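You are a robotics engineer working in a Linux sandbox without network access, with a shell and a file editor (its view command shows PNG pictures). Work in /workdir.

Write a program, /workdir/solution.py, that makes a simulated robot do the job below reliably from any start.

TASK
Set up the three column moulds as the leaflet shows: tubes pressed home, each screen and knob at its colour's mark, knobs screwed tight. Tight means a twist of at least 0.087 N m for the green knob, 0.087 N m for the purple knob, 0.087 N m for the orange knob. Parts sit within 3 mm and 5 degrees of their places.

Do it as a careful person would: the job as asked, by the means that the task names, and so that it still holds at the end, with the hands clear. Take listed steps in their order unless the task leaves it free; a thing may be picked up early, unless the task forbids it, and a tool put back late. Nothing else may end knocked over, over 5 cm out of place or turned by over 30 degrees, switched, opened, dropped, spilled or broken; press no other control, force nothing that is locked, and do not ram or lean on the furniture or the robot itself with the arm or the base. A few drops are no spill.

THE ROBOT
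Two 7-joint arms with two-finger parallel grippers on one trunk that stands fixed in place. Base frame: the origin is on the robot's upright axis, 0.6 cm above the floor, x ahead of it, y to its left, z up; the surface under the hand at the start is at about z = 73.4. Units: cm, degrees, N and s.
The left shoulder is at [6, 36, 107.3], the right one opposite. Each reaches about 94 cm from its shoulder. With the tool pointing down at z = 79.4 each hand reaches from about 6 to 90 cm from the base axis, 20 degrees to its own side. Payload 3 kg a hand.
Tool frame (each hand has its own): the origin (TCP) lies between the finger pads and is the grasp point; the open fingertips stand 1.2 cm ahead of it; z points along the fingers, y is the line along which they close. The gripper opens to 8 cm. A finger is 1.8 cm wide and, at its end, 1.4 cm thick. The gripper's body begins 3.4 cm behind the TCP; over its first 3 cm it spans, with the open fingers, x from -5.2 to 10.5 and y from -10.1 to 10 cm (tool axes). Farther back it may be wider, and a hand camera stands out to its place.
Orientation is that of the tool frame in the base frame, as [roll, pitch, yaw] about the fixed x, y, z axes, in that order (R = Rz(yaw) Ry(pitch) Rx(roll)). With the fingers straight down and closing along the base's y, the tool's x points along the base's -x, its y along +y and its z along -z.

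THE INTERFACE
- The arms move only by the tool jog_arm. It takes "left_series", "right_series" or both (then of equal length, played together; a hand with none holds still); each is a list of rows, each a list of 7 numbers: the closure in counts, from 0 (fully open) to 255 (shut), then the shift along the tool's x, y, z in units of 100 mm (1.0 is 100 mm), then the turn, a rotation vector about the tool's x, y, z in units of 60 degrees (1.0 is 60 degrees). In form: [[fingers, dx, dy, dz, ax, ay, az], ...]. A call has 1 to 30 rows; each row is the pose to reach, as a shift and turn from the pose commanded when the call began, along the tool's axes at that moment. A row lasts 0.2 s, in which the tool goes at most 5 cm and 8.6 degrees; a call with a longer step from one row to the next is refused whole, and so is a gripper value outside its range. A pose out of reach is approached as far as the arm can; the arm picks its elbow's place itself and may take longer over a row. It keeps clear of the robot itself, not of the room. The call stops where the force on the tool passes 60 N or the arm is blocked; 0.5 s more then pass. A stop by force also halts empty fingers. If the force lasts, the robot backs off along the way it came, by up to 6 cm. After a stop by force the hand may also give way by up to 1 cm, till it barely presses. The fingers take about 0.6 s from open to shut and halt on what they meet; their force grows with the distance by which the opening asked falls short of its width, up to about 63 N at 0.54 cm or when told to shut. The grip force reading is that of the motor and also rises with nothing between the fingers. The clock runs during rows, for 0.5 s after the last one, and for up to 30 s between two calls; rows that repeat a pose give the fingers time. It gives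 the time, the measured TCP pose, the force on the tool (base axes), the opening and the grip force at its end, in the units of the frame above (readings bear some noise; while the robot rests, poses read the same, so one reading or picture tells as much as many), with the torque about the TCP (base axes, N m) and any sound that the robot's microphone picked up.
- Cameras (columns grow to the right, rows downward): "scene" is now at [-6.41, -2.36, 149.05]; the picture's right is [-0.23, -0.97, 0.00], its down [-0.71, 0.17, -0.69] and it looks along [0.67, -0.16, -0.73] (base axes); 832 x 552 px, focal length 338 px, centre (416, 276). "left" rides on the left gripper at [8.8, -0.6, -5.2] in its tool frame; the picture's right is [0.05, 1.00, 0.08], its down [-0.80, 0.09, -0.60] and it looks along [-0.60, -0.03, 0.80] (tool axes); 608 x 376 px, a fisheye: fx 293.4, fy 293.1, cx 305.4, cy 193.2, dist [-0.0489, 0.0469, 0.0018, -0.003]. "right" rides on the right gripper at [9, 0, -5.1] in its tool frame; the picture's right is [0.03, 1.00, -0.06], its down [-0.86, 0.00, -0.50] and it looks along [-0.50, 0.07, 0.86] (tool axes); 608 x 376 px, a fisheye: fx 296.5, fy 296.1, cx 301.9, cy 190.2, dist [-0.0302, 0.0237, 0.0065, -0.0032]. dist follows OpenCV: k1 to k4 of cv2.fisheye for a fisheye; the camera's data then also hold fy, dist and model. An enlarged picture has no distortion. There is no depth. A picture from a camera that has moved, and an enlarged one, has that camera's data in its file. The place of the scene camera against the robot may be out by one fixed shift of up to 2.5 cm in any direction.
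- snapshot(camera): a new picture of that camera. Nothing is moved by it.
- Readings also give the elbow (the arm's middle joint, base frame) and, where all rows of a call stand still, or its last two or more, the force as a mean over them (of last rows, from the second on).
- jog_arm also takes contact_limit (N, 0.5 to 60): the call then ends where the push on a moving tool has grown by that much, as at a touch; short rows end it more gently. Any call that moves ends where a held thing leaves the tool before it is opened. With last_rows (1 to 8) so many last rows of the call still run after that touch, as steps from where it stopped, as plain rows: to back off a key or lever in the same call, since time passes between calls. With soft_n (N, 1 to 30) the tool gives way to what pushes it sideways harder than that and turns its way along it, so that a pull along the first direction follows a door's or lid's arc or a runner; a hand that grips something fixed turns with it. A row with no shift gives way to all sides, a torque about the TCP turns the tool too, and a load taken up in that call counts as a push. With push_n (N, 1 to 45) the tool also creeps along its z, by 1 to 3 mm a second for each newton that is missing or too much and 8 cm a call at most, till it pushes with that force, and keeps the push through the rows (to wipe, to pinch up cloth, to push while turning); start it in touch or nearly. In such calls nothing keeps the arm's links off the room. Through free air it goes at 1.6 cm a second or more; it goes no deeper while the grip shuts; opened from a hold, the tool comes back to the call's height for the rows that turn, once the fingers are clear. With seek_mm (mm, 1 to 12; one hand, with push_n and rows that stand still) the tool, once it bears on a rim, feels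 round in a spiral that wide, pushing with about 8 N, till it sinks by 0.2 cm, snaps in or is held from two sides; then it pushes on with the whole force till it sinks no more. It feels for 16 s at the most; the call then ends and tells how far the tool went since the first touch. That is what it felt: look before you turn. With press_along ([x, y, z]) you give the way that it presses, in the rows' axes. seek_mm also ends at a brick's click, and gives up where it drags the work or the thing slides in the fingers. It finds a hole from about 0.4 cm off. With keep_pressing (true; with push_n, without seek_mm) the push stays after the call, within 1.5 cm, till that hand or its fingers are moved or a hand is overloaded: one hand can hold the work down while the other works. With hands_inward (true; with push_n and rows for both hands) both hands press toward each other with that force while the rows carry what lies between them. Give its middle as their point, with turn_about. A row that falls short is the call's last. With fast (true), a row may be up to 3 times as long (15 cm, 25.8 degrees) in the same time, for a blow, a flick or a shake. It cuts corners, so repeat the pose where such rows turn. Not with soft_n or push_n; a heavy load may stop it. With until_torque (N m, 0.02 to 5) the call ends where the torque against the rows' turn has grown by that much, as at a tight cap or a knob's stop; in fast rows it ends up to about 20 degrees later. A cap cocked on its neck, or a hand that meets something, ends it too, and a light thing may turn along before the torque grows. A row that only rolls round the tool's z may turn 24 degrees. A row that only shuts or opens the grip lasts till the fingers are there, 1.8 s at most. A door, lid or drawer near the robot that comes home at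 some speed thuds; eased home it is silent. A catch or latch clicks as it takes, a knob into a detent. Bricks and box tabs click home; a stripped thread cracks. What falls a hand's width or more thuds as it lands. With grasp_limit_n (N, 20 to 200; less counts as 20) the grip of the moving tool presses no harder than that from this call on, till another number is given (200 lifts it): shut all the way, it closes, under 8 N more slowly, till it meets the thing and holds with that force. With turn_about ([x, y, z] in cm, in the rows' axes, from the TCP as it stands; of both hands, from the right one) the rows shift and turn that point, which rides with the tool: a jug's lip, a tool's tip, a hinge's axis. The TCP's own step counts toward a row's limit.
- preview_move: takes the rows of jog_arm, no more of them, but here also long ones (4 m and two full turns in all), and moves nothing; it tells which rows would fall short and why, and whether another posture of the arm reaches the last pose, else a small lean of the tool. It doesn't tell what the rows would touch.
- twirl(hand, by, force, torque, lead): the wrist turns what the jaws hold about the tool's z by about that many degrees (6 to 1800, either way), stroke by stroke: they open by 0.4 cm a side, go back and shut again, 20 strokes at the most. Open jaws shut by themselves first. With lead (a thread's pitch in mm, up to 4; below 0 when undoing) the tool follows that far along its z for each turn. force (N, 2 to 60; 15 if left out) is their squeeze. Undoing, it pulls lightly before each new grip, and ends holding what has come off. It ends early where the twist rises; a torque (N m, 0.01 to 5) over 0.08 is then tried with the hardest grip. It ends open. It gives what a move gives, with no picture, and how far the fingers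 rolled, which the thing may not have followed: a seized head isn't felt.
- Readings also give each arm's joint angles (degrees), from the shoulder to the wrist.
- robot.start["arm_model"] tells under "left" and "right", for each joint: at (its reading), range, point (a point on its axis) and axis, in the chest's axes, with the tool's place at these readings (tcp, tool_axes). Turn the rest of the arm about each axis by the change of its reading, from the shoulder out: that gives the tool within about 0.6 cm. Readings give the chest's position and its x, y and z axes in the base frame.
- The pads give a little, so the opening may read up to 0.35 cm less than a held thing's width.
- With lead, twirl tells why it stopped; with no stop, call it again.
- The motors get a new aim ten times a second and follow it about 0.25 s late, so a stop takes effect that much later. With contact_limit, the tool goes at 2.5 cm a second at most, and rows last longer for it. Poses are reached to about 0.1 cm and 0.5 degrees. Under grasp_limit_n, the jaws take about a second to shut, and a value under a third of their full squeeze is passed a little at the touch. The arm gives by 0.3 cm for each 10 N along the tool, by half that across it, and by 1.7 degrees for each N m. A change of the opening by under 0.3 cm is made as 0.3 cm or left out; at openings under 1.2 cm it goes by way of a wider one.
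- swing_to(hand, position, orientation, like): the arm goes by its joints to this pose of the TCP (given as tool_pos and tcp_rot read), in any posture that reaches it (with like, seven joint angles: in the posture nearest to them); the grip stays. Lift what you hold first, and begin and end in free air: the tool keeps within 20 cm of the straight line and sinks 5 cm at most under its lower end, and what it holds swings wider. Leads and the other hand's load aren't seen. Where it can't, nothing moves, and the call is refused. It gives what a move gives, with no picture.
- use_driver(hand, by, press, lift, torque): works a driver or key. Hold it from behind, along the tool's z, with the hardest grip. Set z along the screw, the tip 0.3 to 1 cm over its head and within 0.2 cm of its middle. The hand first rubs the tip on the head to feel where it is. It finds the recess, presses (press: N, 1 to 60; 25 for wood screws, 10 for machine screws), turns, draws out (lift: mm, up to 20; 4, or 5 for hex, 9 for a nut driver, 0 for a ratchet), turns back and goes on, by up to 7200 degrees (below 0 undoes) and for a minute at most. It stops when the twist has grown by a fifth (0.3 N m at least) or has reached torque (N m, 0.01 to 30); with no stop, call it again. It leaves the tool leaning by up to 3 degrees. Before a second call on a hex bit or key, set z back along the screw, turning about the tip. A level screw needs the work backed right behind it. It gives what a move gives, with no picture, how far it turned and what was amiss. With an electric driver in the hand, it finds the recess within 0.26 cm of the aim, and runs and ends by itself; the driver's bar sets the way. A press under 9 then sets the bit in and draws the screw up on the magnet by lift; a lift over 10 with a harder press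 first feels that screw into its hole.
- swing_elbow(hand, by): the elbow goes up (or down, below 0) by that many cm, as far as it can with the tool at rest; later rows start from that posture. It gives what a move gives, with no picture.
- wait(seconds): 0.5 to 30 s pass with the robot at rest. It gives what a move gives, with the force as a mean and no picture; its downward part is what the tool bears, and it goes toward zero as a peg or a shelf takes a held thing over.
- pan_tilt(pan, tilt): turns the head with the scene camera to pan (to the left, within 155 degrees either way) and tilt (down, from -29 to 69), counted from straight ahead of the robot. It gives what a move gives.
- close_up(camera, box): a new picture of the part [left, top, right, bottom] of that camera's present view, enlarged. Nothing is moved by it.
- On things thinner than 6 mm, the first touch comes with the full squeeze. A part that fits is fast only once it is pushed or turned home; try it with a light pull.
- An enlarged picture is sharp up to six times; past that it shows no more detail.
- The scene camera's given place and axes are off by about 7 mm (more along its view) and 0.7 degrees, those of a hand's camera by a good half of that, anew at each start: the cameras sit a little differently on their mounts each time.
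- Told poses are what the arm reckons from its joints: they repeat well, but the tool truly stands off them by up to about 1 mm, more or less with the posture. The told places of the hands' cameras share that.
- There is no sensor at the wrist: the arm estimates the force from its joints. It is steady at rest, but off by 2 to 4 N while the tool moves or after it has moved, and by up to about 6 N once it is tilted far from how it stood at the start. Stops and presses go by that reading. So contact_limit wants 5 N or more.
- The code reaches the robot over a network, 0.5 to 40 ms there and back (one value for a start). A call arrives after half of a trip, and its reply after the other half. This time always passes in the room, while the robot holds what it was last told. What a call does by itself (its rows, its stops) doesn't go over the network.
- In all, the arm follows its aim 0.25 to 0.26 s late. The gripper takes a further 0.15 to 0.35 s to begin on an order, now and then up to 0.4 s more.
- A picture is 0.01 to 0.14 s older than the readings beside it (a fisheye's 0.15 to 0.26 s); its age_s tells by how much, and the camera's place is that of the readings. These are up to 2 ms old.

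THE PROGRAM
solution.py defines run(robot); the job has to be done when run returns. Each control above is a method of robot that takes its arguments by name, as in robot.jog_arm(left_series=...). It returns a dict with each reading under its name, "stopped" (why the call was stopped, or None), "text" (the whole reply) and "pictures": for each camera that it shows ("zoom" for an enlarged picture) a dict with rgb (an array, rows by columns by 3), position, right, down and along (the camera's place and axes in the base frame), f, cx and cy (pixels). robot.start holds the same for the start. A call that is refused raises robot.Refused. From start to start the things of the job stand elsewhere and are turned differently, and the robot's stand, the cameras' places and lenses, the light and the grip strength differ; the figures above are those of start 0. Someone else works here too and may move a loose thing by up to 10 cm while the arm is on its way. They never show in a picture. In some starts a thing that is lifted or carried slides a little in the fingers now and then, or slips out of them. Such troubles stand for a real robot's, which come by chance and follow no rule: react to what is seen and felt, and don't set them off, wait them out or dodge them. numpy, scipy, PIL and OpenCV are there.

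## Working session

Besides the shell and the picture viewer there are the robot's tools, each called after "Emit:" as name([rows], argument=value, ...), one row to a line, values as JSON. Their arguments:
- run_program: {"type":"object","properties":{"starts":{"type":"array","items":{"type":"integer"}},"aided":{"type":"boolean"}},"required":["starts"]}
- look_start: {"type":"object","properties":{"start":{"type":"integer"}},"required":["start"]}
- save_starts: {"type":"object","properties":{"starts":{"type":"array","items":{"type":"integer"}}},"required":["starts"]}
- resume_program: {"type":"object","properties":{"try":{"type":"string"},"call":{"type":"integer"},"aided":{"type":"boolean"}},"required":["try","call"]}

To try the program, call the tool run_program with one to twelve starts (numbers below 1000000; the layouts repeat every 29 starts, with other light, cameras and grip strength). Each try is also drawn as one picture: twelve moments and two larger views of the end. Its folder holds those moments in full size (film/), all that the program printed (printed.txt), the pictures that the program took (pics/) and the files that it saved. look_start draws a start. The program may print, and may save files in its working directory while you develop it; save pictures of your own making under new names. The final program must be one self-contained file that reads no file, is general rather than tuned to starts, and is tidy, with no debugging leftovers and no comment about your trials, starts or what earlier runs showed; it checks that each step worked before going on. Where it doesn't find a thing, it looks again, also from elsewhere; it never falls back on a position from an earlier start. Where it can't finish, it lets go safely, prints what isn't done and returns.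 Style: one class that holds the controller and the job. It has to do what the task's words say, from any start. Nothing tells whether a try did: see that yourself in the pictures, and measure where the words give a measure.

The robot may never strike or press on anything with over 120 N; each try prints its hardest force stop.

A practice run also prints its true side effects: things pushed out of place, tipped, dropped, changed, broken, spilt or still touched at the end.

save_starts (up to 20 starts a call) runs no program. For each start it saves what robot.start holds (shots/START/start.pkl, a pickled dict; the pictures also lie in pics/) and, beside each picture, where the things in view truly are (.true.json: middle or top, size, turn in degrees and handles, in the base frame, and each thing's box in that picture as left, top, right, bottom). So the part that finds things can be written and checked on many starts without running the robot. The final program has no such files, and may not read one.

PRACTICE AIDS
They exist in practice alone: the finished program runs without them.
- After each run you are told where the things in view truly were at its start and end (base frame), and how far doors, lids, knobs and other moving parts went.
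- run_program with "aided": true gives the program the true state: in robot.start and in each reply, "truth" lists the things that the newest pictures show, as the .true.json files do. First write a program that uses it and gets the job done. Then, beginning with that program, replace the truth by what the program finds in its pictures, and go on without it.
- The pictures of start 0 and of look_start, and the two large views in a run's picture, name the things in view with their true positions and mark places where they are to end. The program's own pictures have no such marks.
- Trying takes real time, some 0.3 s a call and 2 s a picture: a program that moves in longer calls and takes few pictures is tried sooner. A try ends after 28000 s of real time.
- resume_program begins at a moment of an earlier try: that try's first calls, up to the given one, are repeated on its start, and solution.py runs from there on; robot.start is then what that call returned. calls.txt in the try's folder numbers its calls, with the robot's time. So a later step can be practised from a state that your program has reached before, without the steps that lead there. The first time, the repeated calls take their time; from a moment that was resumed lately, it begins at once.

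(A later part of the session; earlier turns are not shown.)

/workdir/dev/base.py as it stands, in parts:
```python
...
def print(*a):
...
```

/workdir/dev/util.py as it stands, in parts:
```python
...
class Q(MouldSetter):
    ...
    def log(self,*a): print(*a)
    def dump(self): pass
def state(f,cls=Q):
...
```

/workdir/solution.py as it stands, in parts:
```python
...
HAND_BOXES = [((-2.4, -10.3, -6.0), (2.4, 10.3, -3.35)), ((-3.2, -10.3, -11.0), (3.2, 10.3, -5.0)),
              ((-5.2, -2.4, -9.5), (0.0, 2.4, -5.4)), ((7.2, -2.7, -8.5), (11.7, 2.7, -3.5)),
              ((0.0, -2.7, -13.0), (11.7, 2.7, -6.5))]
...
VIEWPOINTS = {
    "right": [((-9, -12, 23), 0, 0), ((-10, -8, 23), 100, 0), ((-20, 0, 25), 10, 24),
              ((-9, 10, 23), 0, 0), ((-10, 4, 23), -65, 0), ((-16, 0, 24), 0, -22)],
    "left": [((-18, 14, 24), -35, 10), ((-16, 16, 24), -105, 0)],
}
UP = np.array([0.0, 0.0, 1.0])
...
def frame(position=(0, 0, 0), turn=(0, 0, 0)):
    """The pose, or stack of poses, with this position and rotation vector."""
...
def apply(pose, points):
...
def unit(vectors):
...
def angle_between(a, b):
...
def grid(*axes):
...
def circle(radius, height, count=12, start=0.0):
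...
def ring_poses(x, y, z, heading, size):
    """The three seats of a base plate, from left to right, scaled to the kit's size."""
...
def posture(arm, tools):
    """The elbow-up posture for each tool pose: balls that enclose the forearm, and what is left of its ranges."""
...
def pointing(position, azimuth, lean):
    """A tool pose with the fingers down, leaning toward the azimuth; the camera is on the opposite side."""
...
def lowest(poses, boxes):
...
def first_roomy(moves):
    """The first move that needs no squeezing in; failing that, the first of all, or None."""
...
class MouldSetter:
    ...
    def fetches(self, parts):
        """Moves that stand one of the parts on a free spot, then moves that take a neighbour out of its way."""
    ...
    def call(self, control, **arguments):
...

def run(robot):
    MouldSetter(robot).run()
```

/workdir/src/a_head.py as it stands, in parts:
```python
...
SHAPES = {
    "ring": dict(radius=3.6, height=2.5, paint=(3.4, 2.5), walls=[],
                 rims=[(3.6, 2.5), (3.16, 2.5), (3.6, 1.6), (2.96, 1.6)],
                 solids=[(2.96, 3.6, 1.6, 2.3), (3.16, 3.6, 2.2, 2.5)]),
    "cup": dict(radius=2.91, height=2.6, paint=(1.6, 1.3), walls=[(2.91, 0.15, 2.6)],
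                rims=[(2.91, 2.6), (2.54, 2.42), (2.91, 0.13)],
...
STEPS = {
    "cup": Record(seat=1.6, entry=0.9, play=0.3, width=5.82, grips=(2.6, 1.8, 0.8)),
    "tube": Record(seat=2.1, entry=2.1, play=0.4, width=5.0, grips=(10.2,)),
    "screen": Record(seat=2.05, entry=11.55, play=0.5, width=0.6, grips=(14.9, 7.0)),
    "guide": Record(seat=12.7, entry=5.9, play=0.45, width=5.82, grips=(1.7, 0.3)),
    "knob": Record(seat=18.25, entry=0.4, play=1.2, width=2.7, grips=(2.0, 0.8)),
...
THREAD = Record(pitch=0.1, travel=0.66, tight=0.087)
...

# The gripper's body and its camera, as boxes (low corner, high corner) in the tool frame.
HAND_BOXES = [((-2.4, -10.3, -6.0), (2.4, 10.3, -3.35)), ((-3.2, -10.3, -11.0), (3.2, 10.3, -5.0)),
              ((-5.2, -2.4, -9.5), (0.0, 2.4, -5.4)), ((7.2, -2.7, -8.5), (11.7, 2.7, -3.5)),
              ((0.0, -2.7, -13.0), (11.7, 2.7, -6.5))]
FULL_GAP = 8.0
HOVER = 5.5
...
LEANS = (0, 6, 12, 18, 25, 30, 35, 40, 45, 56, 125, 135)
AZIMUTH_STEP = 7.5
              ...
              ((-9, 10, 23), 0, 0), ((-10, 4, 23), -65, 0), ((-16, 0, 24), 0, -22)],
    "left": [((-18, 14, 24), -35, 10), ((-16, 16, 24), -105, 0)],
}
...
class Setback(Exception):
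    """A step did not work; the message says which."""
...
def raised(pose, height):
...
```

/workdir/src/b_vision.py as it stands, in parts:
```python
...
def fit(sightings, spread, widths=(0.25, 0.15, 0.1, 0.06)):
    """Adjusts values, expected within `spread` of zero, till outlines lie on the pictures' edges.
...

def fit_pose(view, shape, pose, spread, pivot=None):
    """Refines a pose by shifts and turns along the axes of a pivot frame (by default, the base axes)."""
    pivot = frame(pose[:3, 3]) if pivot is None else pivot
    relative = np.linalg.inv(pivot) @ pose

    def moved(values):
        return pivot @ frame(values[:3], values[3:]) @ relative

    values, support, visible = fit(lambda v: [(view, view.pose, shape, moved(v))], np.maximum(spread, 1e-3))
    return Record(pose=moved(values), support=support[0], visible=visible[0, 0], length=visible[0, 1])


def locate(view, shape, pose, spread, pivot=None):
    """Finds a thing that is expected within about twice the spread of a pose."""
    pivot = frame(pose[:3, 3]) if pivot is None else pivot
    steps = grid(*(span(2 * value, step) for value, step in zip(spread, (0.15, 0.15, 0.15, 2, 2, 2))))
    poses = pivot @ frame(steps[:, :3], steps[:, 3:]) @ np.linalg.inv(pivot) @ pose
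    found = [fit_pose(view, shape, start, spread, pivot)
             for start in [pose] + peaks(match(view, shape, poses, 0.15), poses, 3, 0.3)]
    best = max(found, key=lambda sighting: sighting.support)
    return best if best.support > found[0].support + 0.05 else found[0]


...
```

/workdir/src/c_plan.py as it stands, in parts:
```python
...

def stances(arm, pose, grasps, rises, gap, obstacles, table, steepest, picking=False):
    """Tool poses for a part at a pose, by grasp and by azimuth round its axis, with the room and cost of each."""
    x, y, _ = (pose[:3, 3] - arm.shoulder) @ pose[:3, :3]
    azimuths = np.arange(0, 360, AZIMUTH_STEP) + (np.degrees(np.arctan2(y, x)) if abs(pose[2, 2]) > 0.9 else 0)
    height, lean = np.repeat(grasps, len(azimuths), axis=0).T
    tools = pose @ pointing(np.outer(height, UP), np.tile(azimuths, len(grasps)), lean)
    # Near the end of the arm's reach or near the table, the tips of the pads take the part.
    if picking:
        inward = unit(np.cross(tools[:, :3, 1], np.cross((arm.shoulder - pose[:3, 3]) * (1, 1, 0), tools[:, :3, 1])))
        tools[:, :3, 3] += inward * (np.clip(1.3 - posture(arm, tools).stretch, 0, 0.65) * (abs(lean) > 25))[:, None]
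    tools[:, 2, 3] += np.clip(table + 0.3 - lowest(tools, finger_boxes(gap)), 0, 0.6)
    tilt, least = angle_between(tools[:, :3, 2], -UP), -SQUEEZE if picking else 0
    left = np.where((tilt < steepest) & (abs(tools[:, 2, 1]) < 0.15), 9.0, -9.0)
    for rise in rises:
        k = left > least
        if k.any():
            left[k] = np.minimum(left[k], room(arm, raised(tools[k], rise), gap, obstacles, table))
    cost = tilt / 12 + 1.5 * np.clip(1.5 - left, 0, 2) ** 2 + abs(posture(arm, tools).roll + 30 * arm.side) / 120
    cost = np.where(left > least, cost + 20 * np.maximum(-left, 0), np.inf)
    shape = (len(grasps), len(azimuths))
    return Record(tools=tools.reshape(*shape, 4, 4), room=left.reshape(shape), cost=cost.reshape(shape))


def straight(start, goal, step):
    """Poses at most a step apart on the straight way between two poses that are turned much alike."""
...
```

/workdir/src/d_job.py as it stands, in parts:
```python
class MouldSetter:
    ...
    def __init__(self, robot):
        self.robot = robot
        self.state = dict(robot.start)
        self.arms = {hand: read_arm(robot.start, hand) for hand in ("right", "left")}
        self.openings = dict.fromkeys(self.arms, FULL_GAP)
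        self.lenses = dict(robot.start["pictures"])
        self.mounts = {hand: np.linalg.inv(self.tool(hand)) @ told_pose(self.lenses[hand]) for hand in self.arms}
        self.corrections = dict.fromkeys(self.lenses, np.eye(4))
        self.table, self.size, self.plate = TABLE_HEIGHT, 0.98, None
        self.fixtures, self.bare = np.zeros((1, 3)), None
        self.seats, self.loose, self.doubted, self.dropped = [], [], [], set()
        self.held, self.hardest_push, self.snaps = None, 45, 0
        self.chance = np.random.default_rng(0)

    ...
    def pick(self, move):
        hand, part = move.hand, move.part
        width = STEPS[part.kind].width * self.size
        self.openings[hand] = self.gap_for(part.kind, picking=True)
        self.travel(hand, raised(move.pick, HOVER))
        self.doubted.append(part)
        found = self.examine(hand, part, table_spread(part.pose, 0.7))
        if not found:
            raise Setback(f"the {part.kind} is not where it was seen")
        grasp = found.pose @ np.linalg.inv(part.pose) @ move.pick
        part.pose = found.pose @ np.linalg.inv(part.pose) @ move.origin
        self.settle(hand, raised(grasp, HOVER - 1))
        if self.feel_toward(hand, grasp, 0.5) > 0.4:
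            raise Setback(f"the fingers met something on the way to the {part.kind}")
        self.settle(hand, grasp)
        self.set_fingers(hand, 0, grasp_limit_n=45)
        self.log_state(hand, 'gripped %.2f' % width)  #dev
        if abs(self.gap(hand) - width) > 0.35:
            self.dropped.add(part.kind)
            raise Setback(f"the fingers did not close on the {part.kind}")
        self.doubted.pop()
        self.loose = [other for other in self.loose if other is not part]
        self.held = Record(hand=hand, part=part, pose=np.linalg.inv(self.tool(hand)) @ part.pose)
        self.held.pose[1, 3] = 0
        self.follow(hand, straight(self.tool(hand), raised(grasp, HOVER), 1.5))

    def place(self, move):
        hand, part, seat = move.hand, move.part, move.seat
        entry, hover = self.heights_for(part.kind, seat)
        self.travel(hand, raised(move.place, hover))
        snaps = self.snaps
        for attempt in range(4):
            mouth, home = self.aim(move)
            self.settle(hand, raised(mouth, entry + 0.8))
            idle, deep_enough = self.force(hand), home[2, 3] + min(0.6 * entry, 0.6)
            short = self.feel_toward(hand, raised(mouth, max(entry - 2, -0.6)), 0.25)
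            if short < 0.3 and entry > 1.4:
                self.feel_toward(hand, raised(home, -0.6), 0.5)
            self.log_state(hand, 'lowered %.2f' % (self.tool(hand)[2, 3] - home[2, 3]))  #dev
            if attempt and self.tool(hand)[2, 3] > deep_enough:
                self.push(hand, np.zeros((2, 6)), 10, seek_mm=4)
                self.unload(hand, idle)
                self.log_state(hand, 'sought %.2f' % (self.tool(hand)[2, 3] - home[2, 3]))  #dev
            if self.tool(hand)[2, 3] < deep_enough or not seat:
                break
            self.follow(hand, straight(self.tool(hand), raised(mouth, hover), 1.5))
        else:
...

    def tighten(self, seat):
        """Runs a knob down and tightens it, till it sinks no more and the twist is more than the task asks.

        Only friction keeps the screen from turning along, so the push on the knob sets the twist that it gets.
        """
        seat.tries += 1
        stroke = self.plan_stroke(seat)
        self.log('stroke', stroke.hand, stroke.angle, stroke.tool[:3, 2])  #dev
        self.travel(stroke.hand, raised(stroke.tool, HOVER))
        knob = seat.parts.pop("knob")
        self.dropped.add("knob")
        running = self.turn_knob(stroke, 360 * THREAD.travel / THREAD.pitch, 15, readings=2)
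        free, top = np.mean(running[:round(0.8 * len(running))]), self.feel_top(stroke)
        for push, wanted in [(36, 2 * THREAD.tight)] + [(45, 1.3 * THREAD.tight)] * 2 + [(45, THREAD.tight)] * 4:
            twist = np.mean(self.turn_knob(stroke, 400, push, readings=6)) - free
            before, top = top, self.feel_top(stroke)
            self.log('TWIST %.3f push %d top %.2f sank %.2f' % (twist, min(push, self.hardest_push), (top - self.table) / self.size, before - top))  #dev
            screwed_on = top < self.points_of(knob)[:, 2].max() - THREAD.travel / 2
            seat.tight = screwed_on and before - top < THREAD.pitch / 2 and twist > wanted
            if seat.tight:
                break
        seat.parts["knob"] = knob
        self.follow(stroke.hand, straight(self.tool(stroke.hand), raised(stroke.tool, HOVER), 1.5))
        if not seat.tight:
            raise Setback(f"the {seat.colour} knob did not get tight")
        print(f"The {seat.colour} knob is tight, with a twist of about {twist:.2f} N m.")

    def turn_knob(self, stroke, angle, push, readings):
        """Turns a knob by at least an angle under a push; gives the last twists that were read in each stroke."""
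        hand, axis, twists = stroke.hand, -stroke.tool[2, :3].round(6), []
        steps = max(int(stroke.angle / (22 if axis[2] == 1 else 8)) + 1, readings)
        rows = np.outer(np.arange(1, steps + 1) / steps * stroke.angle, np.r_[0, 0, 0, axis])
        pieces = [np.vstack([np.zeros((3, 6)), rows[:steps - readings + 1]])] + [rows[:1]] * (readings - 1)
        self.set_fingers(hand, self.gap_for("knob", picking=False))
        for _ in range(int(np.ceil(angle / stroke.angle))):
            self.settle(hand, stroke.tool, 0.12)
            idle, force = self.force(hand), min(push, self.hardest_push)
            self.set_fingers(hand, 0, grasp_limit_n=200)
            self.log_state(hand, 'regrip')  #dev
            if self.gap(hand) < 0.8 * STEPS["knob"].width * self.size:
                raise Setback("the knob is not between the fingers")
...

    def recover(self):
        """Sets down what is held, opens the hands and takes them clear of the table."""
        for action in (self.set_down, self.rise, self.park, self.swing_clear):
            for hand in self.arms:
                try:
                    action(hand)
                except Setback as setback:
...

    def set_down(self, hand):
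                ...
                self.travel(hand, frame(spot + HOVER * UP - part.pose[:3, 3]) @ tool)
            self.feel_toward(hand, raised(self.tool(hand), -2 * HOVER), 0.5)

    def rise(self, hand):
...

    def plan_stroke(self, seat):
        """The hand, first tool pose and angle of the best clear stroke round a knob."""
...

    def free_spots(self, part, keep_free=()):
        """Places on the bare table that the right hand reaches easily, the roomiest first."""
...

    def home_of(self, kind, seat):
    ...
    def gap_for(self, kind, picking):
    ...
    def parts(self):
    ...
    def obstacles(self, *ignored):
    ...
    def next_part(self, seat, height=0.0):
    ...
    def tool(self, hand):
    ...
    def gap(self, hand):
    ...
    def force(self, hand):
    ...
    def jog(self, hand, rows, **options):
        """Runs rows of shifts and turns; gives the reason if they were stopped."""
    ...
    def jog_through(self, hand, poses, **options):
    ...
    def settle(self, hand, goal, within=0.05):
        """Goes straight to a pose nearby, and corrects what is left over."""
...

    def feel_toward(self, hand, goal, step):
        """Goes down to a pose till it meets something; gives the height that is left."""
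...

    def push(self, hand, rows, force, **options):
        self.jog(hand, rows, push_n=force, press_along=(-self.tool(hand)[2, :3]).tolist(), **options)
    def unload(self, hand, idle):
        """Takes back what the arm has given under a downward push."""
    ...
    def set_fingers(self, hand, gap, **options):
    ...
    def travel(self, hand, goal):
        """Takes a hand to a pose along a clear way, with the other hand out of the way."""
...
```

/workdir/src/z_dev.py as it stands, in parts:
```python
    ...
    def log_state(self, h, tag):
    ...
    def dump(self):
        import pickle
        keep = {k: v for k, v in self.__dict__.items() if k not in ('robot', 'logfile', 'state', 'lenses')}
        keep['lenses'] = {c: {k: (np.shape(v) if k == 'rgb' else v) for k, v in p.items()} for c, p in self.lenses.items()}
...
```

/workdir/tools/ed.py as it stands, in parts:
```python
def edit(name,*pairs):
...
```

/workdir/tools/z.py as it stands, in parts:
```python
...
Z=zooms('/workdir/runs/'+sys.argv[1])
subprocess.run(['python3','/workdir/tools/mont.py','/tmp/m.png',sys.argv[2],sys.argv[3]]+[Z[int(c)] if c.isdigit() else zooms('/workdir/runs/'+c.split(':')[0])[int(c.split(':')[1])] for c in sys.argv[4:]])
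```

```bash
cd /workdir && sed -n 398,404p runs/017_start18/calls.txt | cut -c1-120; grep -n "^\[40[0-3] " runs/017_start18/log.txt | cut -c1-200; cat build.py tools/ed.py; head -5 runs/017_start5/log.txt | cut -c1-400; grep -h CAL runs/017_start*/log.txt | sed 's/array//g; s/  */ /g' | cut -c1-260
```

```text
398 613.0 s jog_arm
399 614.1 s jog_arm
400 615.5 s jog_arm
401 616.5 s wait
402 616.5 s close_up
403 621.8 s jog_arm
404 622.8 s wait
144:[402 616]    examine guide sup 0.96 vis 0.94 d [-0.12 -0.16 -0.  ] turn [-0.  0.  0.] seat [-0.12 -0.16 12.7 ]
145:[402 616] MOVE knob orange right -> orange cost 0.0 room 1.83 [ 66.18 -23.47  75.31] tilt 0 roll -15 => [ 79.99 -25.9   94.26] tilt 0 roll -15
import sys
dev='final' not in sys.argv
s=''.join(open(f'/workdir/src/{n}.py').read() for n in ('a_head','b_vision','c_plan','d_job'))
if dev: s=s.replace('#DEVMETHODS\n',open('/workdir/src/z_dev.py').read())
else: s=''.join(l for l in s.splitlines(True) if not l.rstrip().endswith(('#dev','#DEVMETHODS')))
open('/workdir/solution.py','w').write(s);compile(s,'solution.py','exec');print(len(s.splitlines()),'lines')
import dis,builtins,re,types
g={};code=compile(s,'solution.py','exec');exec(code,g)
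def walk(c):
    for i in dis.get_instructions(c):
        if i.opname=='LOAD_GLOBAL' and i.argval not in g and not hasattr(builtins,i.argval): print('UNDEFINED',i.argval,c.co_name)
    for k in c.co_consts:
        if isinstance(k,types.CodeType): walk(k)
walk(code)
init=s[s.index('def __init__'):s.index('def run(self')]
for a in sorted(set(re.findall(r'self\.(\w+)',s))):
    if not hasattr(g['MouldSetter'],a) and 'self.'+a not in init: print('NO ATTR',a)
for n in re.findall(r'def (\w+)',s)+re.findall(r'^([A-Z_]+) =',s,re.M):
    if len(re.findall(r'\b'+n+r'\b',s))<2 and n!='__init__': print('UNUSED',n)
if not dev:
    for k,l in enumerate(s.splitlines()):
        if len(l)>120: print('LONG',k+1,len(l))
def edit(name,*pairs):
    f=f'/workdir/src/{name}.py';s=open(f).read()
    for a,b in zip(pairs[::2],pairs[1::2]):
        if isinstance(a,tuple):
            assert s.count(a[0])==1,('start',a[0],s.count(a[0]));i=s.index(a[0]);j=s.index(a[1],i+1);s=s[:i]+b+s[j:]
        else:
            assert s.count(a)==1,(a,s.count(a));s=s.replace(a,b)
    open(f,'w').write(s)
[32 57] CAL 9 [ 79.23 -10.    74.43   3.96] size 1.0419 {'scene': array([ 0.33,  0.88,  1.35, -0.64, -0.12,  0.09]), 'right': array([ 0.1 , -0.19,  0.06, -0.26,  0.02,  0.05]), 'left': array([ 0.42, -0.71, -0.5 , -0.32, -0.43,  0.73])}
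[33 57] colours ('green', 'purple', 'orange') [np.float64(1.0), np.float64(0.99), np.float64(1.0)]
[42 57] SURVEY missing set()  cup [ 76.1 -33. ] 0.95;  cup [60.7  8.7] 0.90;  cup [71.8 13.1] 0.87;  tube [56.2 22.2] 0.81;  tube [74.9 24. ] 0.77;  tube [64.9 23.6] 0.74; green screen [ 62.5 -43.6] 0.83;  guide [80.5 14.9] 0.88;  guide [ 82.4 -39.3] 0.85;  guide [ 64. -32.] 0.80; green knob [70.4 -6.3] 0.84; purple screen [ 92.1 -37.1] 0.82; purple knob [ 69.4 -21.9] 0.84; orange screen [ 71.2 -4
[42 57] MOVE cup None right -> purple cost 0.0 room 1.52 [60.71  8.69 77.12] tilt 0 roll -15 => [ 79.23 -10.    78.81] tilt 0 roll -15
[46 75]    examine cup sup 0.94 vis 1.00 d [ 0.06  0.06 -0.03] turn [-0.  0.  0.]
[32 58] CAL 9 [ 82.26 -14.7 73.79 2.7 ] size 0.9352 {'scene': ([ 0.84, 0.79, 0.87, -0.14, -0.37, -0.2 ]), 'right': ([-0.22, -0.23, -0.73, 0.06, -0.09, 0.06]), 'left': ([-0.55, -0.37, -0. , 0.55, -0.37, -0.04])}
[32 55] CAL 9 [ 79.44 -18.05 73.87 0.41] size 0.9846 {'scene': ([-0.01, 0.87, 0.17, 0.25, -0.62, -0.54]), 'right': ([ 0.1 , 0.26, -0.07, 0.68, 0.23, -0.01]), 'left': ([ 0.58, -0.43, 0.09, 0.44, -0.08, -0.45])}
[32 62] CAL 9 [ 80.74 -14.38 74.14 1.3 ] size 0.9241 {'scene': ([ 0.85, 1.01, 1.48, -1.08, 0.2 , 1.05]), 'right': ([-0.01, 0.04, 0.7 , 0.07, -0.15, 0.07]), 'left': ([-0.08, -0.18, 0.12, 0.48, 0.14, -0.28])}
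[32 58] CAL 9 [ 78.38 -17.88 74.83 -2.09] size 0.9348 {'scene': ([ 0.42, 1.27, 0.7 , 0.8 , -0.01, -0.41]), 'right': ([-0.39, 0.23, -0.72, 0.26, 0.05, 0.24]), 'left': ([ 0.09, -0.21, 0.04, 0.05, -0.03, 0.12])}
[32 57] CAL 9 [ 79.65 -12.92 72.97 4.05] size 1.0110 {'scene': ([ 0.65, 1.53, 0.44, -0.93, -0.61, -0.08]), 'right': ([ 0.32, -0.11, 0.49, 0.1 , 0.22, -0.04]), 'left': ([-0.42, 0.17, 0.54, 0.1 , 0.26, -0.31])}
[32 58] CAL 9 [ 79.82 -15.52 73.24 0.96] size 1.0379 {'scene': ([ 0.12, 1.76, 2.84, -0.3 , 0.38, 0.54]), 'right': ([-0.04, 0.29, -0.22, 0.43, 0.01, -0.3 ]), 'left': ([-0.01, -0.37, -0.26, -0.35, -0.31, -0.31])}
[32 56] CAL 9 [ 79.2 -18.53 74.19 -2.49] size 0.9431 {'scene': ([0.1 , 0.06, 2.68, 0.32, 0.11, 0.09]), 'right': ([-0.11, -0.38, -1.01, -0.03, -0.3 , 0.12]), 'left': ([-0.17, -0.38, -0.55, 0.22, 0.21, 0.34])}
[32 56] CAL 9 [ 80.33 -13.1 74.33 2.21] size 1.0074 {'scene': ([ 0.84, 1.37, 0.73, -0.36, -0.66, -0.12]), 'right': ([-0.24, 0.19, -0.9 , 0.34, 0. , -0.62]), 'left': ([ 0.15, 0.19, -0.12, -0.03, 0.14, -0.03])}
[32 57] CAL 9 [ 79.23 -10. 74.43 3.96] size 1.0419 {'scene': ([ 0.33, 0.88, 1.35, -0.64, -0.12, 0.09]), 'right': ([ 0.1 , -0.19, 0.06, -0.26, 0.02, 0.05]), 'left': ([ 0.42, -0.71, -0.5 , -0.32, -0.43, 0.73])}
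[32 59] CAL 9 [ 81.53 -14.14 74.67 0.85] size 0.9262 {'scene': ([ 0.39, 0.63, -0.16, -0.47, 0.16, 0.6 ]), 'right': ([-0.09, -0.21, 1.03, -0.31, -0.16, -0.25]), 'left': ([-0.1 , 0.44, -0.07, 0.09, -0.05, -0.22])}
[32 55] CAL 8 [ 76.02 -26.14 74.38 -6.79] size 0.9906 {'scene': ([ 0.44, 0.27, 0.64, -0.07, 0.61, -0.38]), 'right': ([ 0.65, -0.13, -0.21, 0.05, -0.05, 0.11]), 'left': ([-0.01, -0.06, -0.38, 0.04, 0.5 , 0.29])}
[32 53] CAL 9 [ 79.76 -17.81 73.55 -1.62] size 1.0006 {'scene': ([0.45, 0.75, 2.54, 0.05, 0.01, 0.02]), 'right': ([-0.53, 0.09, -0.16, 0.23, -0.08, -0. ]), 'left': ([ 0.44, 0.26, 0.41, -0.08, -0.18, 0.32])}
```

```bash
cd /workdir && cat dev/util.py && cat > dev/vp.py <<'E'
import sys,pickle;sys.path.insert(0,'/workdir')
from solution import *
st=pickle.load(open('runs/017_start5/state_0042.pkl','rb'))
arm=st['arms']['left'];mount=st['mounts']['left'];lens=st['lenses']['left']
plates=[(76,-26,74.4,-7),(82.5,-15,73.8,3),(79,-8,74.4,4),(82,-22,73,0)]
def info(off,az,lean):
    for p in plates:
        T=pointing(np.array(p[:3])+off,az,lean)
        if posture(arm,T[None]).slack[0]<0.3 or lowest(T[None],HAND_BOXES)[0]<p[2]+20.5: return None
        cam=T@mount;pts=apply(ring_poses(*p,1.04),circle(3.6,2.5)).reshape(-1,3)
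        l=(pts-cam[:3,3])@cam[:3,:3];th=np.radians(angle_between(l,UP));px=293*th[:,None]*unit(l[:,:2])
        if (abs(px)>(280,175)).any(): return None
        lt=apply(np.linalg.inv(T),pts); e=mount[:3,3]
        # fingers/hand hide what lies beyond them
        t=(0-e[0])/(lt[:,0]-e[0]); zz=e[2]+t*(lt[:,2]-e[2])
        if ((t>0)&(t<1)&(zz<2.5)).any(): return None
    p=(79.5,-15,74,0);T=pointing(np.array(p[:3])+off,az,lean);cam=T@mount
    pts=apply(ring_poses(*p,1),circle(3.4,2.5,6)).reshape(-1,3)
    def h(v):
        c=T@frame(v[6:9],v[9:])@mount@frame(v[:3],v[3:6]);l=(pts-c[:3,3])@c[:3,:3];return unit(l).ravel()
    J=np.array([(h(1e-4*r)-h(0*r))/1e-4 for r in np.eye(12)]).T/0.0015
    H=J.T@J+np.diag(np.r_[np.zeros(6),[1/.08**2]*3,[1/.12**2]*3])
    return H[:6,:6]-H[:6,6:]@np.linalg.solve(H[6:,6:],H[6:,:6])
pt=apply(np.linalg.inv(mount),[0,0,6.])
G=np.array([(apply(frame(1e-4*r[:3],1e-4*r[3:]),pt)-pt)/1e-4 for r in np.eye(6)]).T
P=np.diag(1/np.square((.5,.5,1,.4,.4,.4)))
def err(H): return np.sqrt(np.diag(G@np.linalg.inv(H)@G.T))
C={}
for x,y,z,az,lean in grid([-24,-20,-16,-12,-8],[6,10,14,18,22,26],[22,24],range(-165,100,15),[-22,0,24]):
    I=info((x,y,z),az,lean)
    if I is not None: C[(x,y,z,az,lean)]=I
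print(len(C))
H=P.copy()
for k in range(6):
    b=min(C,key=lambda c:np.linalg.norm(err(H+C[c])));H=H+C.pop(b);print([int(v) for v in b],err(H).round(3))
old=[info(*v) for v in VIEWPOINTS['left']];print([o is None for o in old]);print(err(P+sum(o for o in old if o is not None)))
E
python3 dev/vp.py
```

```text
import sys,json,pickle,glob,os,re,time
sys.path.insert(0,'/workdir')
from solution import *
import solution as S
from PIL import Image
np.set_printoptions(precision=2,suppress=True,linewidth=200)
def pic(f):
    d=json.load(open(f.replace('.png','.json')));d['rgb']=np.array(Image.open(f).convert('RGB'));return d
def zooms(run):
    """call number -> file"""
    calls=[int(l.split()[0]) for l in open(run+'/calls.txt') if 'close_up' in l]
    fs=sorted(glob.glob(run+'/pics/*_zoom.png'),key=lambda f:int(os.path.basename(f).split('_')[0]))
    return dict(zip(calls[-len(fs):] if len(fs)<len(calls) and 0 else calls,fs))
class R_:
    class Refused(Exception): pass
class Q(MouldSetter):
    def __init__(self): pass
    def log(self,*a): print(*a)
    def dump(self): pass
def state(f,cls=Q):
    o=cls.__new__(cls);o.__dict__.update(pickle.load(open(f,'rb')));o.robot=R_()
    for p in o.lenses.values(): p['rgb']=np.zeros(p['rgb'],np.uint8)
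    return o
def draw(view,items,out=None):
    im=np.uint8(view.rgb).copy()
    for shape,pose,c in items:
        p,_,_=visible_outline(view,view.pose,shape,pose,shape.radius/16)
        for u in project(view,apply(pose,p)): cv2.circle(im,tuple(np.int32(u.round()).tolist()),1,c,-1)
    if out: Image.fromarray(im).save(out)
    return im
437
[-8, 6, 24, 0, 24] [0.102 0.104 0.108]
[-12, 14, 22, -135, 0] [0.072 0.076 0.072]
[-8, 6, 24, -45, 24] [0.059 0.064 0.056]
[-16, 6, 22, 45, 0] [0.052 0.056 0.048]
[-8, 18, 22, -165, 0] [0.044 0.05  0.044]
[-8, 10, 24, -60, 24] [0.041 0.046 0.04 ]
[True, True]
[0.50974409 0.50975158 1.0000674 ]
```

```bash
cd /workdir && cp -r src bak/src_017 && cat > /tmp/e.py <<'E'
import sys;sys.path.insert(0,'/workdir/tools')
from ed import edit
edit('a_head',
'''    "left": [((-18, 14, 24), -35, 10), ((-16, 16, 24), -105, 0)],''',
'''    "left": [((-16, 6, 22), 45, 0), ((-8, 6, 24), 0, 24), ((-8, 6, 24), -45, 24),
             ((-12, 14, 22), -135, 0), ((-8, 18, 22), -165, 0)],''',
'''HAND_BOXES = [((-2.4, -10.3, -6.0), (2.4, 10.3, -3.35)),''','''PALM = 3.35
HAND_BOXES = [((-2.4, -10.3, -6.0), (2.4, 10.3, -PALM)),''',
"# The gripper's body and its camera, as boxes (low corner, high corner) in the tool frame.",
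"# How far the palm lies behind the grasp point; the gripper's body and camera as boxes (two corners) in the tool frame.")
edit('b_vision',
('''def fit_pose(''','''def locate('''),
'''def fit_pose(view, shape, pose, spread, pivot=None):
    """Refines a pose by shifts and turns along the axes of a pivot frame (by default, the base axes).

    The camera may truly be a little nearer or farther than it is thought to be.
    """
    pivot = frame(pose[:3, 3]) if pivot is None else pivot
    relative, ray = np.linalg.inv(pivot) @ pose, unit(apply(pose, shape.height / 2 * UP) - view.pose[:3, 3])

    def moved(values):
        return pivot @ frame(values[:3], values[3:6]) @ relative

    values, support, visible = fit(lambda v: [(view, frame(v[6] * ray) @ view.pose, shape, moved(v))],
                                   np.maximum([*spread, 0.1], 1e-3))
    return Record(pose=moved(values), support=support[0], visible=visible[0, 0], length=visible[0, 1])


''')
edit('c_plan',
"def stances(arm, pose, grasps, rises, gap, obstacles, table, steepest, picking=False):",
"def stances(arm, pose, grasps, rises, gap, obstacles, table, steepest, picking=False, depth=0.0):",
"np.tile(azimuths, len(grasps)), lean)\n","np.tile(azimuths, len(grasps)), lean) @ frame(depth * UP)\n")
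edit('d_job',
"self.held, self.hardest_push, self.snaps = None, 45, 0","self.held, self.snaps = None, 0",
"if self.feel_toward(hand, grasp, 0.5) > 0.4:","if self.feel_toward(hand, grasp) > 0.4:",
('''            short = self.feel_toward(''','''            self.log_state(hand, 'lowered'''),
'''            if entry < 3 or self.feel_toward(hand, raised(mouth, entry - 2)) < 0.3:
                self.feel_toward(hand, home, beyond=0.6)
''',
('''    def tighten(self''','''    def recover(self'''),
'''    def tighten(self, seat):
        """Runs a knob down with the fingertips, then turns it under the palm till it is down and tight.

        Only friction keeps the screen from turning along, so the push on the knob sets the twist that it gets.
        """
        seat.tries += 1
        stroke = self.reach_round_knob(seat, deep=False)
        for _ in range(int(360 * THREAD.travel / THREAD.pitch / stroke.angle) + 1):
            self.turn_knob(seat, stroke, 15)
        self.rise(stroke.hand)
        stroke = self.reach_round_knob(seat, deep=True)
        for push, margin in ((40, 1.6), (45, 1.3), (45, 1.3), (45, 1.0)):
            count = int(np.ceil(360 / stroke.angle))
            twist, proud = np.mean([self.turn_knob(seat, stroke, push) for _ in range(count)], axis=0)
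            self.log('TWIST %.3f push %d proud %.2f' % (twist, push, proud))  #dev
            if twist > margin * THREAD.tight and proud < THREAD.travel / 2:
                seat.tight = True
                print(f"The {seat.colour} knob is tight, with a twist of about {twist:.2f} N m.")
                self.rise(stroke.hand)
                return
        raise Setback(f"the {seat.colour} knob did not get tight")

    def reach_round_knob(self, seat, deep):
        """Brings the open fingers round a knob; gives the stroke that starts there."""
        stroke = self.plan_stroke(seat, deep)
        self.dump(); self.log('stroke', stroke.hand, stroke.angle, stroke.tool[:3, 2])  #dev
        self.openings[stroke.hand] = self.gap_for("knob", picking=True)
        self.travel(stroke.hand, raised(stroke.tool, HOVER + 1))
        if self.feel_toward(stroke.hand, stroke.tool) > 0.8:
            raise Setback(f"the fingers met something on the way round the {seat.colour} knob")
        return stroke

    def turn_knob(self, seat, stroke, push):
        """One stroke under a push, and the way back; gives the twist and how far the knob's top stands too high."""
        hand, axis, still = stroke.hand, -stroke.tool[2, :3].round(6), np.zeros((4, 6))
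        pieces = 6 if stroke.depth else 1
        steps = int(stroke.angle / pieces / (22 if axis[2] == 1 else 8)) + 1
        rows = np.outer(np.arange(1, steps + 1) / steps * stroke.angle / pieces, np.r_[0, 0, 0, axis])
        pivot, twist = [0, 0, -stroke.depth], 0
        self.settle(hand, stroke.tool, 0.12)
        idle = self.force(hand)
        if stroke.depth:
            self.push(hand, still, 10)
        proud = self.tool(hand)[2, 3] - stroke.tool[2, 3] + PALM_GAP
        self.set_fingers(hand, 0, grasp_limit_n=200)
        self.log_state(hand, 'regrip %.2f' % proud)  #dev
        if self.gap(hand) < 0.7 * STEPS["knob"].width * self.size:
            del seat.parts["knob"]
            self.dropped.add("knob")
            raise Setback(f"the {seat.colour} knob is not between the fingers")
        self.push(hand, still, push)
        for _ in range(pieces):
            self.push(hand, rows, push, turn_about=pivot)
            self.log_state(hand, 'turned %d' % push)  #dev
            twist += self.state[f"{hand}_wrist_torque"][2] / pieces
        self.unload(hand, idle)
        self.set_fingers(hand, self.gap_for("knob", picking=False))
        if stroke.depth:
            self.settle(hand, raised(self.tool(hand), stroke.tool[2, 3] + max(proud, 0) - self.tool(hand)[2, 3]), 0.12)
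        for _ in range(pieces):
            self.jog(hand, -rows, turn_about=pivot)
            if stroke.depth: self.log_state(hand, 'back')  #dev
            twist -= self.state[f"{hand}_wrist_torque"][2] / pieces
        return twist, proud

''',
"self.feel_toward(hand, raised(self.tool(hand), -2 * HOVER), 0.5)","self.feel_toward(hand, raised(self.tool(hand), -HOVER), beyond=HOVER)",
('''    def plan_stroke(self''','''    def free_spots('''),
'''    def plan_stroke(self, seat, deep):
        """The hand, first tool pose and angle of the best clear stroke round a knob.

        The knob lies between the fingertips or, in a deep grip, just under the palm.
        """
        pose = raised(self.home_of("knob", seat), SHAPES["knob"]["height"] * self.size - THREAD.travel)
        leans = np.array([sign * lean for lean in LEANS if lean < 30 for sign in (-1, 1)])
        heights = PALM_GAP + self.size * abs(np.tan(np.radians(leans))) if deep else np.full(len(leans), -0.15)
        depth, best = PALM if deep else 0.0, Record(cost=np.inf)
        for hand, arm in self.arms.items():
            around = stances(arm, pose, np.c_[heights, leans], (0, HOVER + 1), self.gap_for("knob", picking=True),
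                             self.obstacles(seat.parts["knob"], seat.parts["screen"]), self.table, 40, depth=depth)
            for steps in range(3, 17 if deep else 37):
                angle = steps * AZIMUTH_STEP
                least = np.min([np.roll(around.room, k, axis=1) for k in range(steps + 1)], axis=0)
                costs = 600 / angle + abs(leans[:, None]) / 8 + 1.5 * np.clip(1.5 - least, 0, 2) ** 2 + (hand == "left")
                costs[(least <= 0) | (leans[:, None] != 0) & (angle > 195)] = np.inf
                k = np.unravel_index(costs.argmin(), costs.shape)
                if costs[k] < best.cost:
                    best = Record(cost=costs[k], hand=hand, tool=around.tools[k], angle=angle, depth=depth)
        if best.cost == np.inf:
            raise Setback(f"there is no room to turn the {seat.colour} knob")
        return best

''',
('''    def feel_toward(self''','''    def push(self'''),
'''    def feel_toward(self, hand, goal, beyond=0.0):
        """Goes down to a pose, or so far beyond it, till it meets something; gives the height that is left.

        The force reading drifts, so an early touch counts only if it comes again at the same height.
        """
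        left = np.inf
        for _ in range(4):
            self.jog_through(hand, straight(self.tool(hand), raised(goal, -beyond), 0.3), contact_limit=8)
            before, left = left, self.tool(hand)[2, 3] - goal[2, 3]
            if left > 0.25: self.log_state(hand, 'early touch %.2f' % left)  #dev
            if left < 0.25 or before - left < 0.15:
                break
        return left

''')
E
python3 /tmp/e.py && sed -i 's/^FULL_GAP = 8.0$/FULL_GAP = 8.0\nPALM_GAP = 0.3/' src/a_head.py && python3 build.py && cat > dev/ts.py <<'E'
from util import *
import copy
for run in sys.argv[1:]:
    o=state(sorted(glob.glob(run+'/state_*.pkl'))[0]);o.loose=[]
    def setup(knobs):
        for i,s in enumerate(o.seats):
            s.parts={}
            for k in list(STEPS)[:5 if i in knobs else 4]: s.parts[k]=o.next_part(s)
    out=[]
    for i,knobs in ((1,[1]),(0,[0,1]),(2,[0,1,2]),(1,[1,2]),(1,[0,1,2])):
        setup(knobs);t=''
        for deep in (False,True):
            try:
                b=o.plan_stroke(o.seats[i],deep);t+=' %s%3d/%2.0f'%(b.hand[0],b.angle,angle_between(b.tool[:3,2],-UP))
            except Setback: t+=' NONE   '
        out.append('%d%s%s'%(i,''.join(map(str,knobs)).join('()'),t))
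    print(run[-7:],'%.2f'%o.size,' | '.join(out))
E
cd dev && time python3 ts.py ../runs/017_start*
```

```text
1455 lines
_start1 0.94 1(1) r270/ 0 r120/ 0 | 0(01) r 75/12 r 22/25 | 2(012) r270/ 0 r 90/ 0 | 1(12) r270/ 0 r 60/ 0 | 1(012) r270/ 0 r 37/12
start11 0.98 1(1) r270/ 0 r120/ 0 | 0(01) r270/ 0 r 52/ 0 | 2(012) r270/ 0 r 90/ 0 | 1(12) r270/ 0 r105/12 | 1(012) r270/ 0 r 90/12
start12 0.92 1(1) r270/ 0 r120/ 0 | 0(01) r 90/12 l 45/25 | 2(012) r270/ 0 r105/ 0 | 1(12) r270/ 0 r 52/ 0 | 1(012) r270/ 0 r 60/12
start15 0.93 1(1) r270/ 0 r120/ 0 | 0(01) r270/ 0 r 52/12 | 2(012) r270/ 0 r 90/ 0 | 1(12) r270/ 0 r105/12 | 1(012) r270/ 0 r 90/12
start16 1.01 1(1) r270/ 0 r120/ 0 | 0(01) r105/ 6 l 67/25 | 2(012) r270/ 0 r 90/ 0 | 1(12) r270/ 0 r 75/12 | 1(012) r270/ 0 r 60/12
start18 1.04 1(1) r270/ 0 r120/ 0 | 0(01) r105/ 6 l 52/25 | 2(012) r270/ 0 r 90/ 0 | 1(12) r270/ 0 r 82/12 | 1(012) r270/ 0 r 67/12
_start3 0.94 1(1) r270/ 0 r120/ 0 | 0(01) r270/ 0 r 52/ 0 | 2(012) r270/ 0 r 90/ 0 | 1(12) r270/ 0 r105/12 | 1(012) r270/ 0 r 90/12
_start4 1.01 1(1) r270/ 0 r120/ 0 | 0(01) r 82/12 l 60/25 | 2(012) r270/ 0 r 90/ 0 | 1(12) r270/ 0 r 60/ 0 | 1(012) r270/ 0 r 52/12
_start5 1.04 1(1) r270/ 0 r120/ 0 | 0(01) l105/12 l 67/25 | 2(012) r270/ 0 r 90/ 0 | 1(12) r270/ 0 r 60/ 0 | 1(012) r270/ 0 r 52/12
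_start6 0.93 1(1) r270/ 0 r120/ 0 | 0(01) r 75/12 l 30/25 | 2(012) r270/ 0 r 90/ 0 | 1(12) r270/ 0 r 52/ 0 | 1(012) r270/ 0 r 45/12
_start7 0.99 1(1) r270/ 0 r120/ 0 | 0(01) r270/ 0 r105/12 | 2(012) r270/ 0 r 90/ 0 | 1(12) r270/ 0 r105/12 | 1(012) r270/ 0 r105/12
_start9 1.00 1(1) r270/ 0 r120/ 0 | 0(01) r135/ 6 r 52/ 0 | 2(012) r270/ 0 r 90/ 0 | 1(12) r270/ 0 r 82/12 | 1(012) r270/ 0 r 90/12
real	0m14.902s
user	0m14.644s
sys	0m0.258s
```

```bash
cd /workdir && cat > /tmp/e.py <<'E'
import sys;sys.path.insert(0,'/workdir/tools')
from ed import edit
edit('d_job',
('''            for steps in range(3, 17 if deep''','''                k = np.unravel_index(costs.argmin()'''),
'''            for steps in range(2, 17 if deep else 37):
                angle = steps * AZIMUTH_STEP
                least = np.min([np.roll(around.room, k, axis=1) for k in range(steps + 1)], axis=0)
                costs = (90 if deep else 600) / angle + abs(leans[:, None]) / 6 + np.clip(1 - least, 0, 2) ** 2
                costs[(least <= 0) | (leans[:, None] != 0) & (angle > 195)] = np.inf
                costs += hand == "left"
''',
"pieces = 6 if stroke.depth else 1","pieces = round(stroke.angle / 20) if stroke.depth else 1")
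E
python3 /tmp/e.py && python3 build.py && cd dev && sed -i 's/((1,\[1\]),(0,\[0,1\]),(2,\[0,1,2\]),(1,\[1,2\])/((0,[0]),(0,[0,1]),(2,[0,1,2]),(1,[0,1])/' ts.py && python3 ts.py ../runs/017_start* ../runs/015_start{0,8,10,13,14,17,19}
```

```text
1456 lines
_start1 0.94 0(0) r120/18 r 90/12 | 0(01) r 90/12 r 22/25 | 2(012) r270/ 0 r 90/ 0 | 1(01) r270/ 0 r 97/ 0 | 1(012) r270/ 0 r 22/ 0
start11 0.98 0(0) r270/ 0 r120/ 0 | 0(01) r270/ 0 r 52/ 0 | 2(012) r270/ 0 r 90/ 0 | 1(01) r270/ 0 r 90/ 0 | 1(012) r270/ 0 r 90/12
start12 0.92 0(0) r120/12 r 75/ 6 | 0(01) r105/12 r 22/18 | 2(012) r270/ 0 r 90/ 0 | 1(01) r270/ 0 r 90/ 0 | 1(012) r270/ 0 r 45/12
start15 0.93 0(0) r270/ 0 r120/ 0 | 0(01) r270/ 0 r 45/ 0 | 2(012) r270/ 0 r 90/ 0 | 1(01) r270/ 0 r 90/ 0 | 1(012) r270/ 0 r 90/12
start16 1.01 0(0) r135/12 r 90/ 6 | 0(01) r120/ 6 r 22/ 6 | 2(012) r270/ 0 r 97/ 0 | 1(01) r270/ 0 r 97/ 0 | 1(012) r270/ 0 r 60/12
start18 1.04 0(0) r135/12 r 90/ 6 | 0(01) r120/ 6 r 22/ 6 | 2(012) r270/ 0 r 97/ 0 | 1(01) r270/ 0 r 97/ 0 | 1(012) r270/ 0 r 67/12
_start3 0.94 0(0) r270/ 0 r120/ 0 | 0(01) r270/ 0 r 45/ 0 | 2(012) r270/ 0 r 90/ 0 | 1(01) r270/ 0 r 90/ 0 | 1(012) r270/ 0 r 90/12
_start4 1.01 0(0) r120/12 r 90/12 | 0(01) r 97/12 r 22/12 | 2(012) r270/ 0 r 90/ 0 | 1(01) r270/ 0 r 90/ 0 | 1(012) r270/ 0 r 52/12
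_start5 1.04 0(0) r120/18 r 82/12 | 0(01) l120/12 l 60/12 | 2(012) r270/ 0 r 97/ 0 | 1(01) r270/ 0 r 97/ 0 | 1(012) r270/ 0 r 30/ 0
_start6 0.93 0(0) r120/18 r 90/12 | 0(01) r 90/12 r 22/25 | 2(012) r270/ 0 r 90/ 0 | 1(01) r270/ 0 r 90/ 0 | 1(012) r270/ 0 r 37/12
_start7 0.99 0(0) r270/ 0 r120/ 0 | 0(01) r270/ 0 r 52/ 0 | 2(012) r270/ 0 r 90/ 0 | 1(01) r270/ 0 r 90/ 0 | 1(012) r270/ 0 r 90/12
_start9 1.00 0(0) r150/ 6 r120/ 0 | 0(01) r150/ 6 r 52/ 0 | 2(012) r270/ 0 r 90/ 0 | 1(01) r270/ 0 r 90/ 0 | 1(012) r270/ 0 r 75/12
_start0 1.01 0(0) r270/ 0 r120/ 0 | 0(01) r270/ 0 r 52/ 0 | 2(012) r270/ 0 r 90/ 0 | 1(01) r270/ 0 r 90/ 0 | 1(012) r270/ 0 r 90/12
_start8 1.01 0(0) r105/18 r 60/12 | 0(01) r 90/18 l 52/25 | 2(012) r270/ 0 r 90/ 0 | 1(01) r150/ 6 r120/ 0 | 1(012) r150/ 6 r 30/ 0
start10 1.02 0(0) r120/12 r 90/12 | 0(01) r 97/12 r 22/12 | 2(012) r270/ 0 r 97/ 0 | 1(01) r270/ 0 r 97/ 0 | 1(012) r270/ 0 r 30/ 0
start13 0.97 0(0) r270/ 0 r120/ 0 | 0(01) r270/ 0 r 52/ 0 | 2(012) r270/ 0 r 90/ 0 | 1(01) r270/ 0 r 90/ 0 | 1(012) r270/ 0 r 90/12
start14 0.94 0(0) r105/12 r 90/12 | 0(01) r 90/12 l 52/25 | 2(012) r270/ 0 r 90/ 0 | 1(01) r270/ 0 r 90/ 0 | 1(012) r270/ 0 r 45/12
start17 1.03 0(0) r150/ 6 r120/ 0 | 0(01) r150/ 6 r 52/ 0 | 2(012) r270/ 0 r105/ 0 | 1(01) r270/ 0 r105/ 0 | 1(012) r270/ 0 r 75/12
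start19 0.94 0(0) r135/ 6 r105/ 6 | 0(01) r135/ 6 r 30/ 6 | 2(012) r270/ 0 r 90/ 0 | 1(01) r270/ 0 r 90/ 0 | 1(012) r270/ 0 r 60/12
```

```bash
cd /workdir && cat > /tmp/e.py <<'E'
import sys;sys.path.insert(0,'/workdir/tools')
from ed import edit
edit('d_job',
'''        move = first_roomy(itertools.chain(sorted(filter(None, moves), key=lambda one: one.cost), self.fetches(parts)))
''','''        # Knobs go on from left to right, which leaves the hand the most room where its reach is shortest.
        moves = sorted(filter(None, moves), key=lambda one: -one.goal[1, 3] if kind == "knob" else one.cost)
        move = first_roomy(itertools.chain(moves, self.fetches(parts)))
''')
E
python3 /tmp/e.py && cat > tools/resume.py <<'E'
"""resume.py state.pkl [extra.py]: dev build that starts from a dumped state"""
import sys,base64,zlib,subprocess
subprocess.run(['python3','/workdir/build.py'])
s=open('/workdir/solution.py').read()
s=s[:s.index('def run(robot)')]
extra=open(sys.argv[2]).read() if len(sys.argv)>2 else 'Job = MouldSetter\n'
s+=extra+'''
def run(robot):
    import pickle,zlib,base64
    o=Job(robot);d=pickle.loads(zlib.decompress(base64.b64decode(%r)))
    for p in d['lenses'].values(): p['rgb']=np.zeros(p['rgb'],np.uint8)
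    o.__dict__.update(d)
    survey=o.survey
    def once(): o.survey=survey
    o.find_seats=lambda:None;o.survey=once
    o.call('wait',seconds=0.5)
    o.run()
''' % base64.b64encode(zlib.compress(open(sys.argv[1],'rb').read())).decode()
s=s.replace("o=Job(robot);","o=Job.__new__(Job);o.robot=robot;")
open('/workdir/solution.py','w').write(s)
E
python3 tools/resume.py runs/017_start18/state_0402.pkl
```

```text
1458 lines
```

Emit:
resume_program(try="017_start18", call=402)

```text
start 18: the program ran to its end; ended at 628 s after 5 calls; force stops 0; side effects: none; picture: runs/018_start18/film.png
truly, at the start (base frame, cm): end cup middle [63.9, -1.5, 74.6], turned -90.0 degrees; green screen middle [79.8, -50.3, 81.8], turned -113.0 degrees; centring guide middle [76.1, 6.7, 74.3], turned -134.0 degrees; end cup middle [64.8, 10.8, 74.6], turned -68.0 degrees; purple screen middle [56.8, -48.9, 81.8], turned -53.0 degrees; centring guide middle [77.5, -38.0, 74.3], turned -79.0 degrees; end cup middle [62.2, -33.3, 74.6], turned -117.0 degrees; orange screen middle [94.0, -49.8, 81.8], turned -78.0 degrees; centring guide middle [90.2, -34.0, 74.3], turned -114.0 degrees; clear tube middle [60.4, 20.5, 79.2], turned -122.0 degrees; green knob middle [58.3, -13.0, 74.5], turned -59.0 degrees; clear tube middle [73.0, 17.1, 79.2], turned -89.0 degrees; purple knob middle [68.5, -11.8, 74.5], turned -111.0 degrees; clear tube middle [83.0, 19.6, 79.2], turned -76.0 degrees; orange knob middle [66.2, -23.5, 74.5], turned -64.0 degrees
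truly, at the end (base frame, cm): end cup middle [79.9, -26.0, 76.2], turned -120.0 degrees; green screen middle [79.5, -5.4, 84.0], turned -79.0 degrees; centring guide middle [79.5, -5.3, 87.5], turned -150.0 degrees; end cup middle [79.6, -5.3, 76.2], turned -107.0 degrees; purple screen middle [79.7, -15.8, 84.0], turned -23.0 degrees; centring guide middle [79.8, -26.0, 87.5], turned -92.0 degrees; end cup middle [79.7, -15.7, 76.2], turned -107.0 degrees; orange screen middle [79.8, -26.0, 84.0], turned -53.0 degrees; centring guide middle [79.7, -15.7, 87.5], turned 147.0 degrees; clear tube middle [79.9, -26.0, 81.4], turned -139.0 degrees; green knob middle [58.3, -13.0, 74.5], turned -59.0 degrees; clear tube middle [79.6, -5.3, 81.4], turned -105.0 degrees; purple knob middle [68.5, -11.8, 74.5], turned -111.0 degrees; clear tube middle [79.7, -15.7, 81.4], turned -101.0 degrees; orange knob middle [66.2, -23.5, 74.5], turned -64.0 degrees
Stopped: Can't get local object 'run.<locals>.<lambda>'.
Traceback (most recent call last):
  File "solution.py", line 741, in run
    self.do_step(kind)
    ~~~~~~~~~~~~^^^^^^
  File "solution.py", line 768, in do_step
    self.log_move(move)  #dev
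    ~~~~~~~~~~~~~^^^^^^
  File "solution.py", line 1447, in log_move
    self.dump()
    ~~~~~~~~~^^
  File "solution.py", line 1442, in dump
    pickle.dump(keep, open('state_%04d.pkl' % self.ncall, 'wb'))
    ~~~~~~~~~~~^^^^^^^^^^^^^^^^^^^^^^^^^^^^^^^^^^^^^^^^^^^^^^^^^
AttributeError: Can't get local object 'run.<locals>.<lambda>'
Not done: the green mould lacks its knob.
Not done: the purple mould lacks its knob.
Not done: the orange mould lacks its knob.
```

```bash
cd /workdir && sed -i "s/if k not in ('robot', 'logfile', 'state', 'lenses')}/if k not in ('robot', 'logfile', 'state', 'lenses') and not callable(v)}/" src/z_dev.py && python3 tools/resume.py runs/017_start18/state_0402.pkl
```

```text
1458 lines
```

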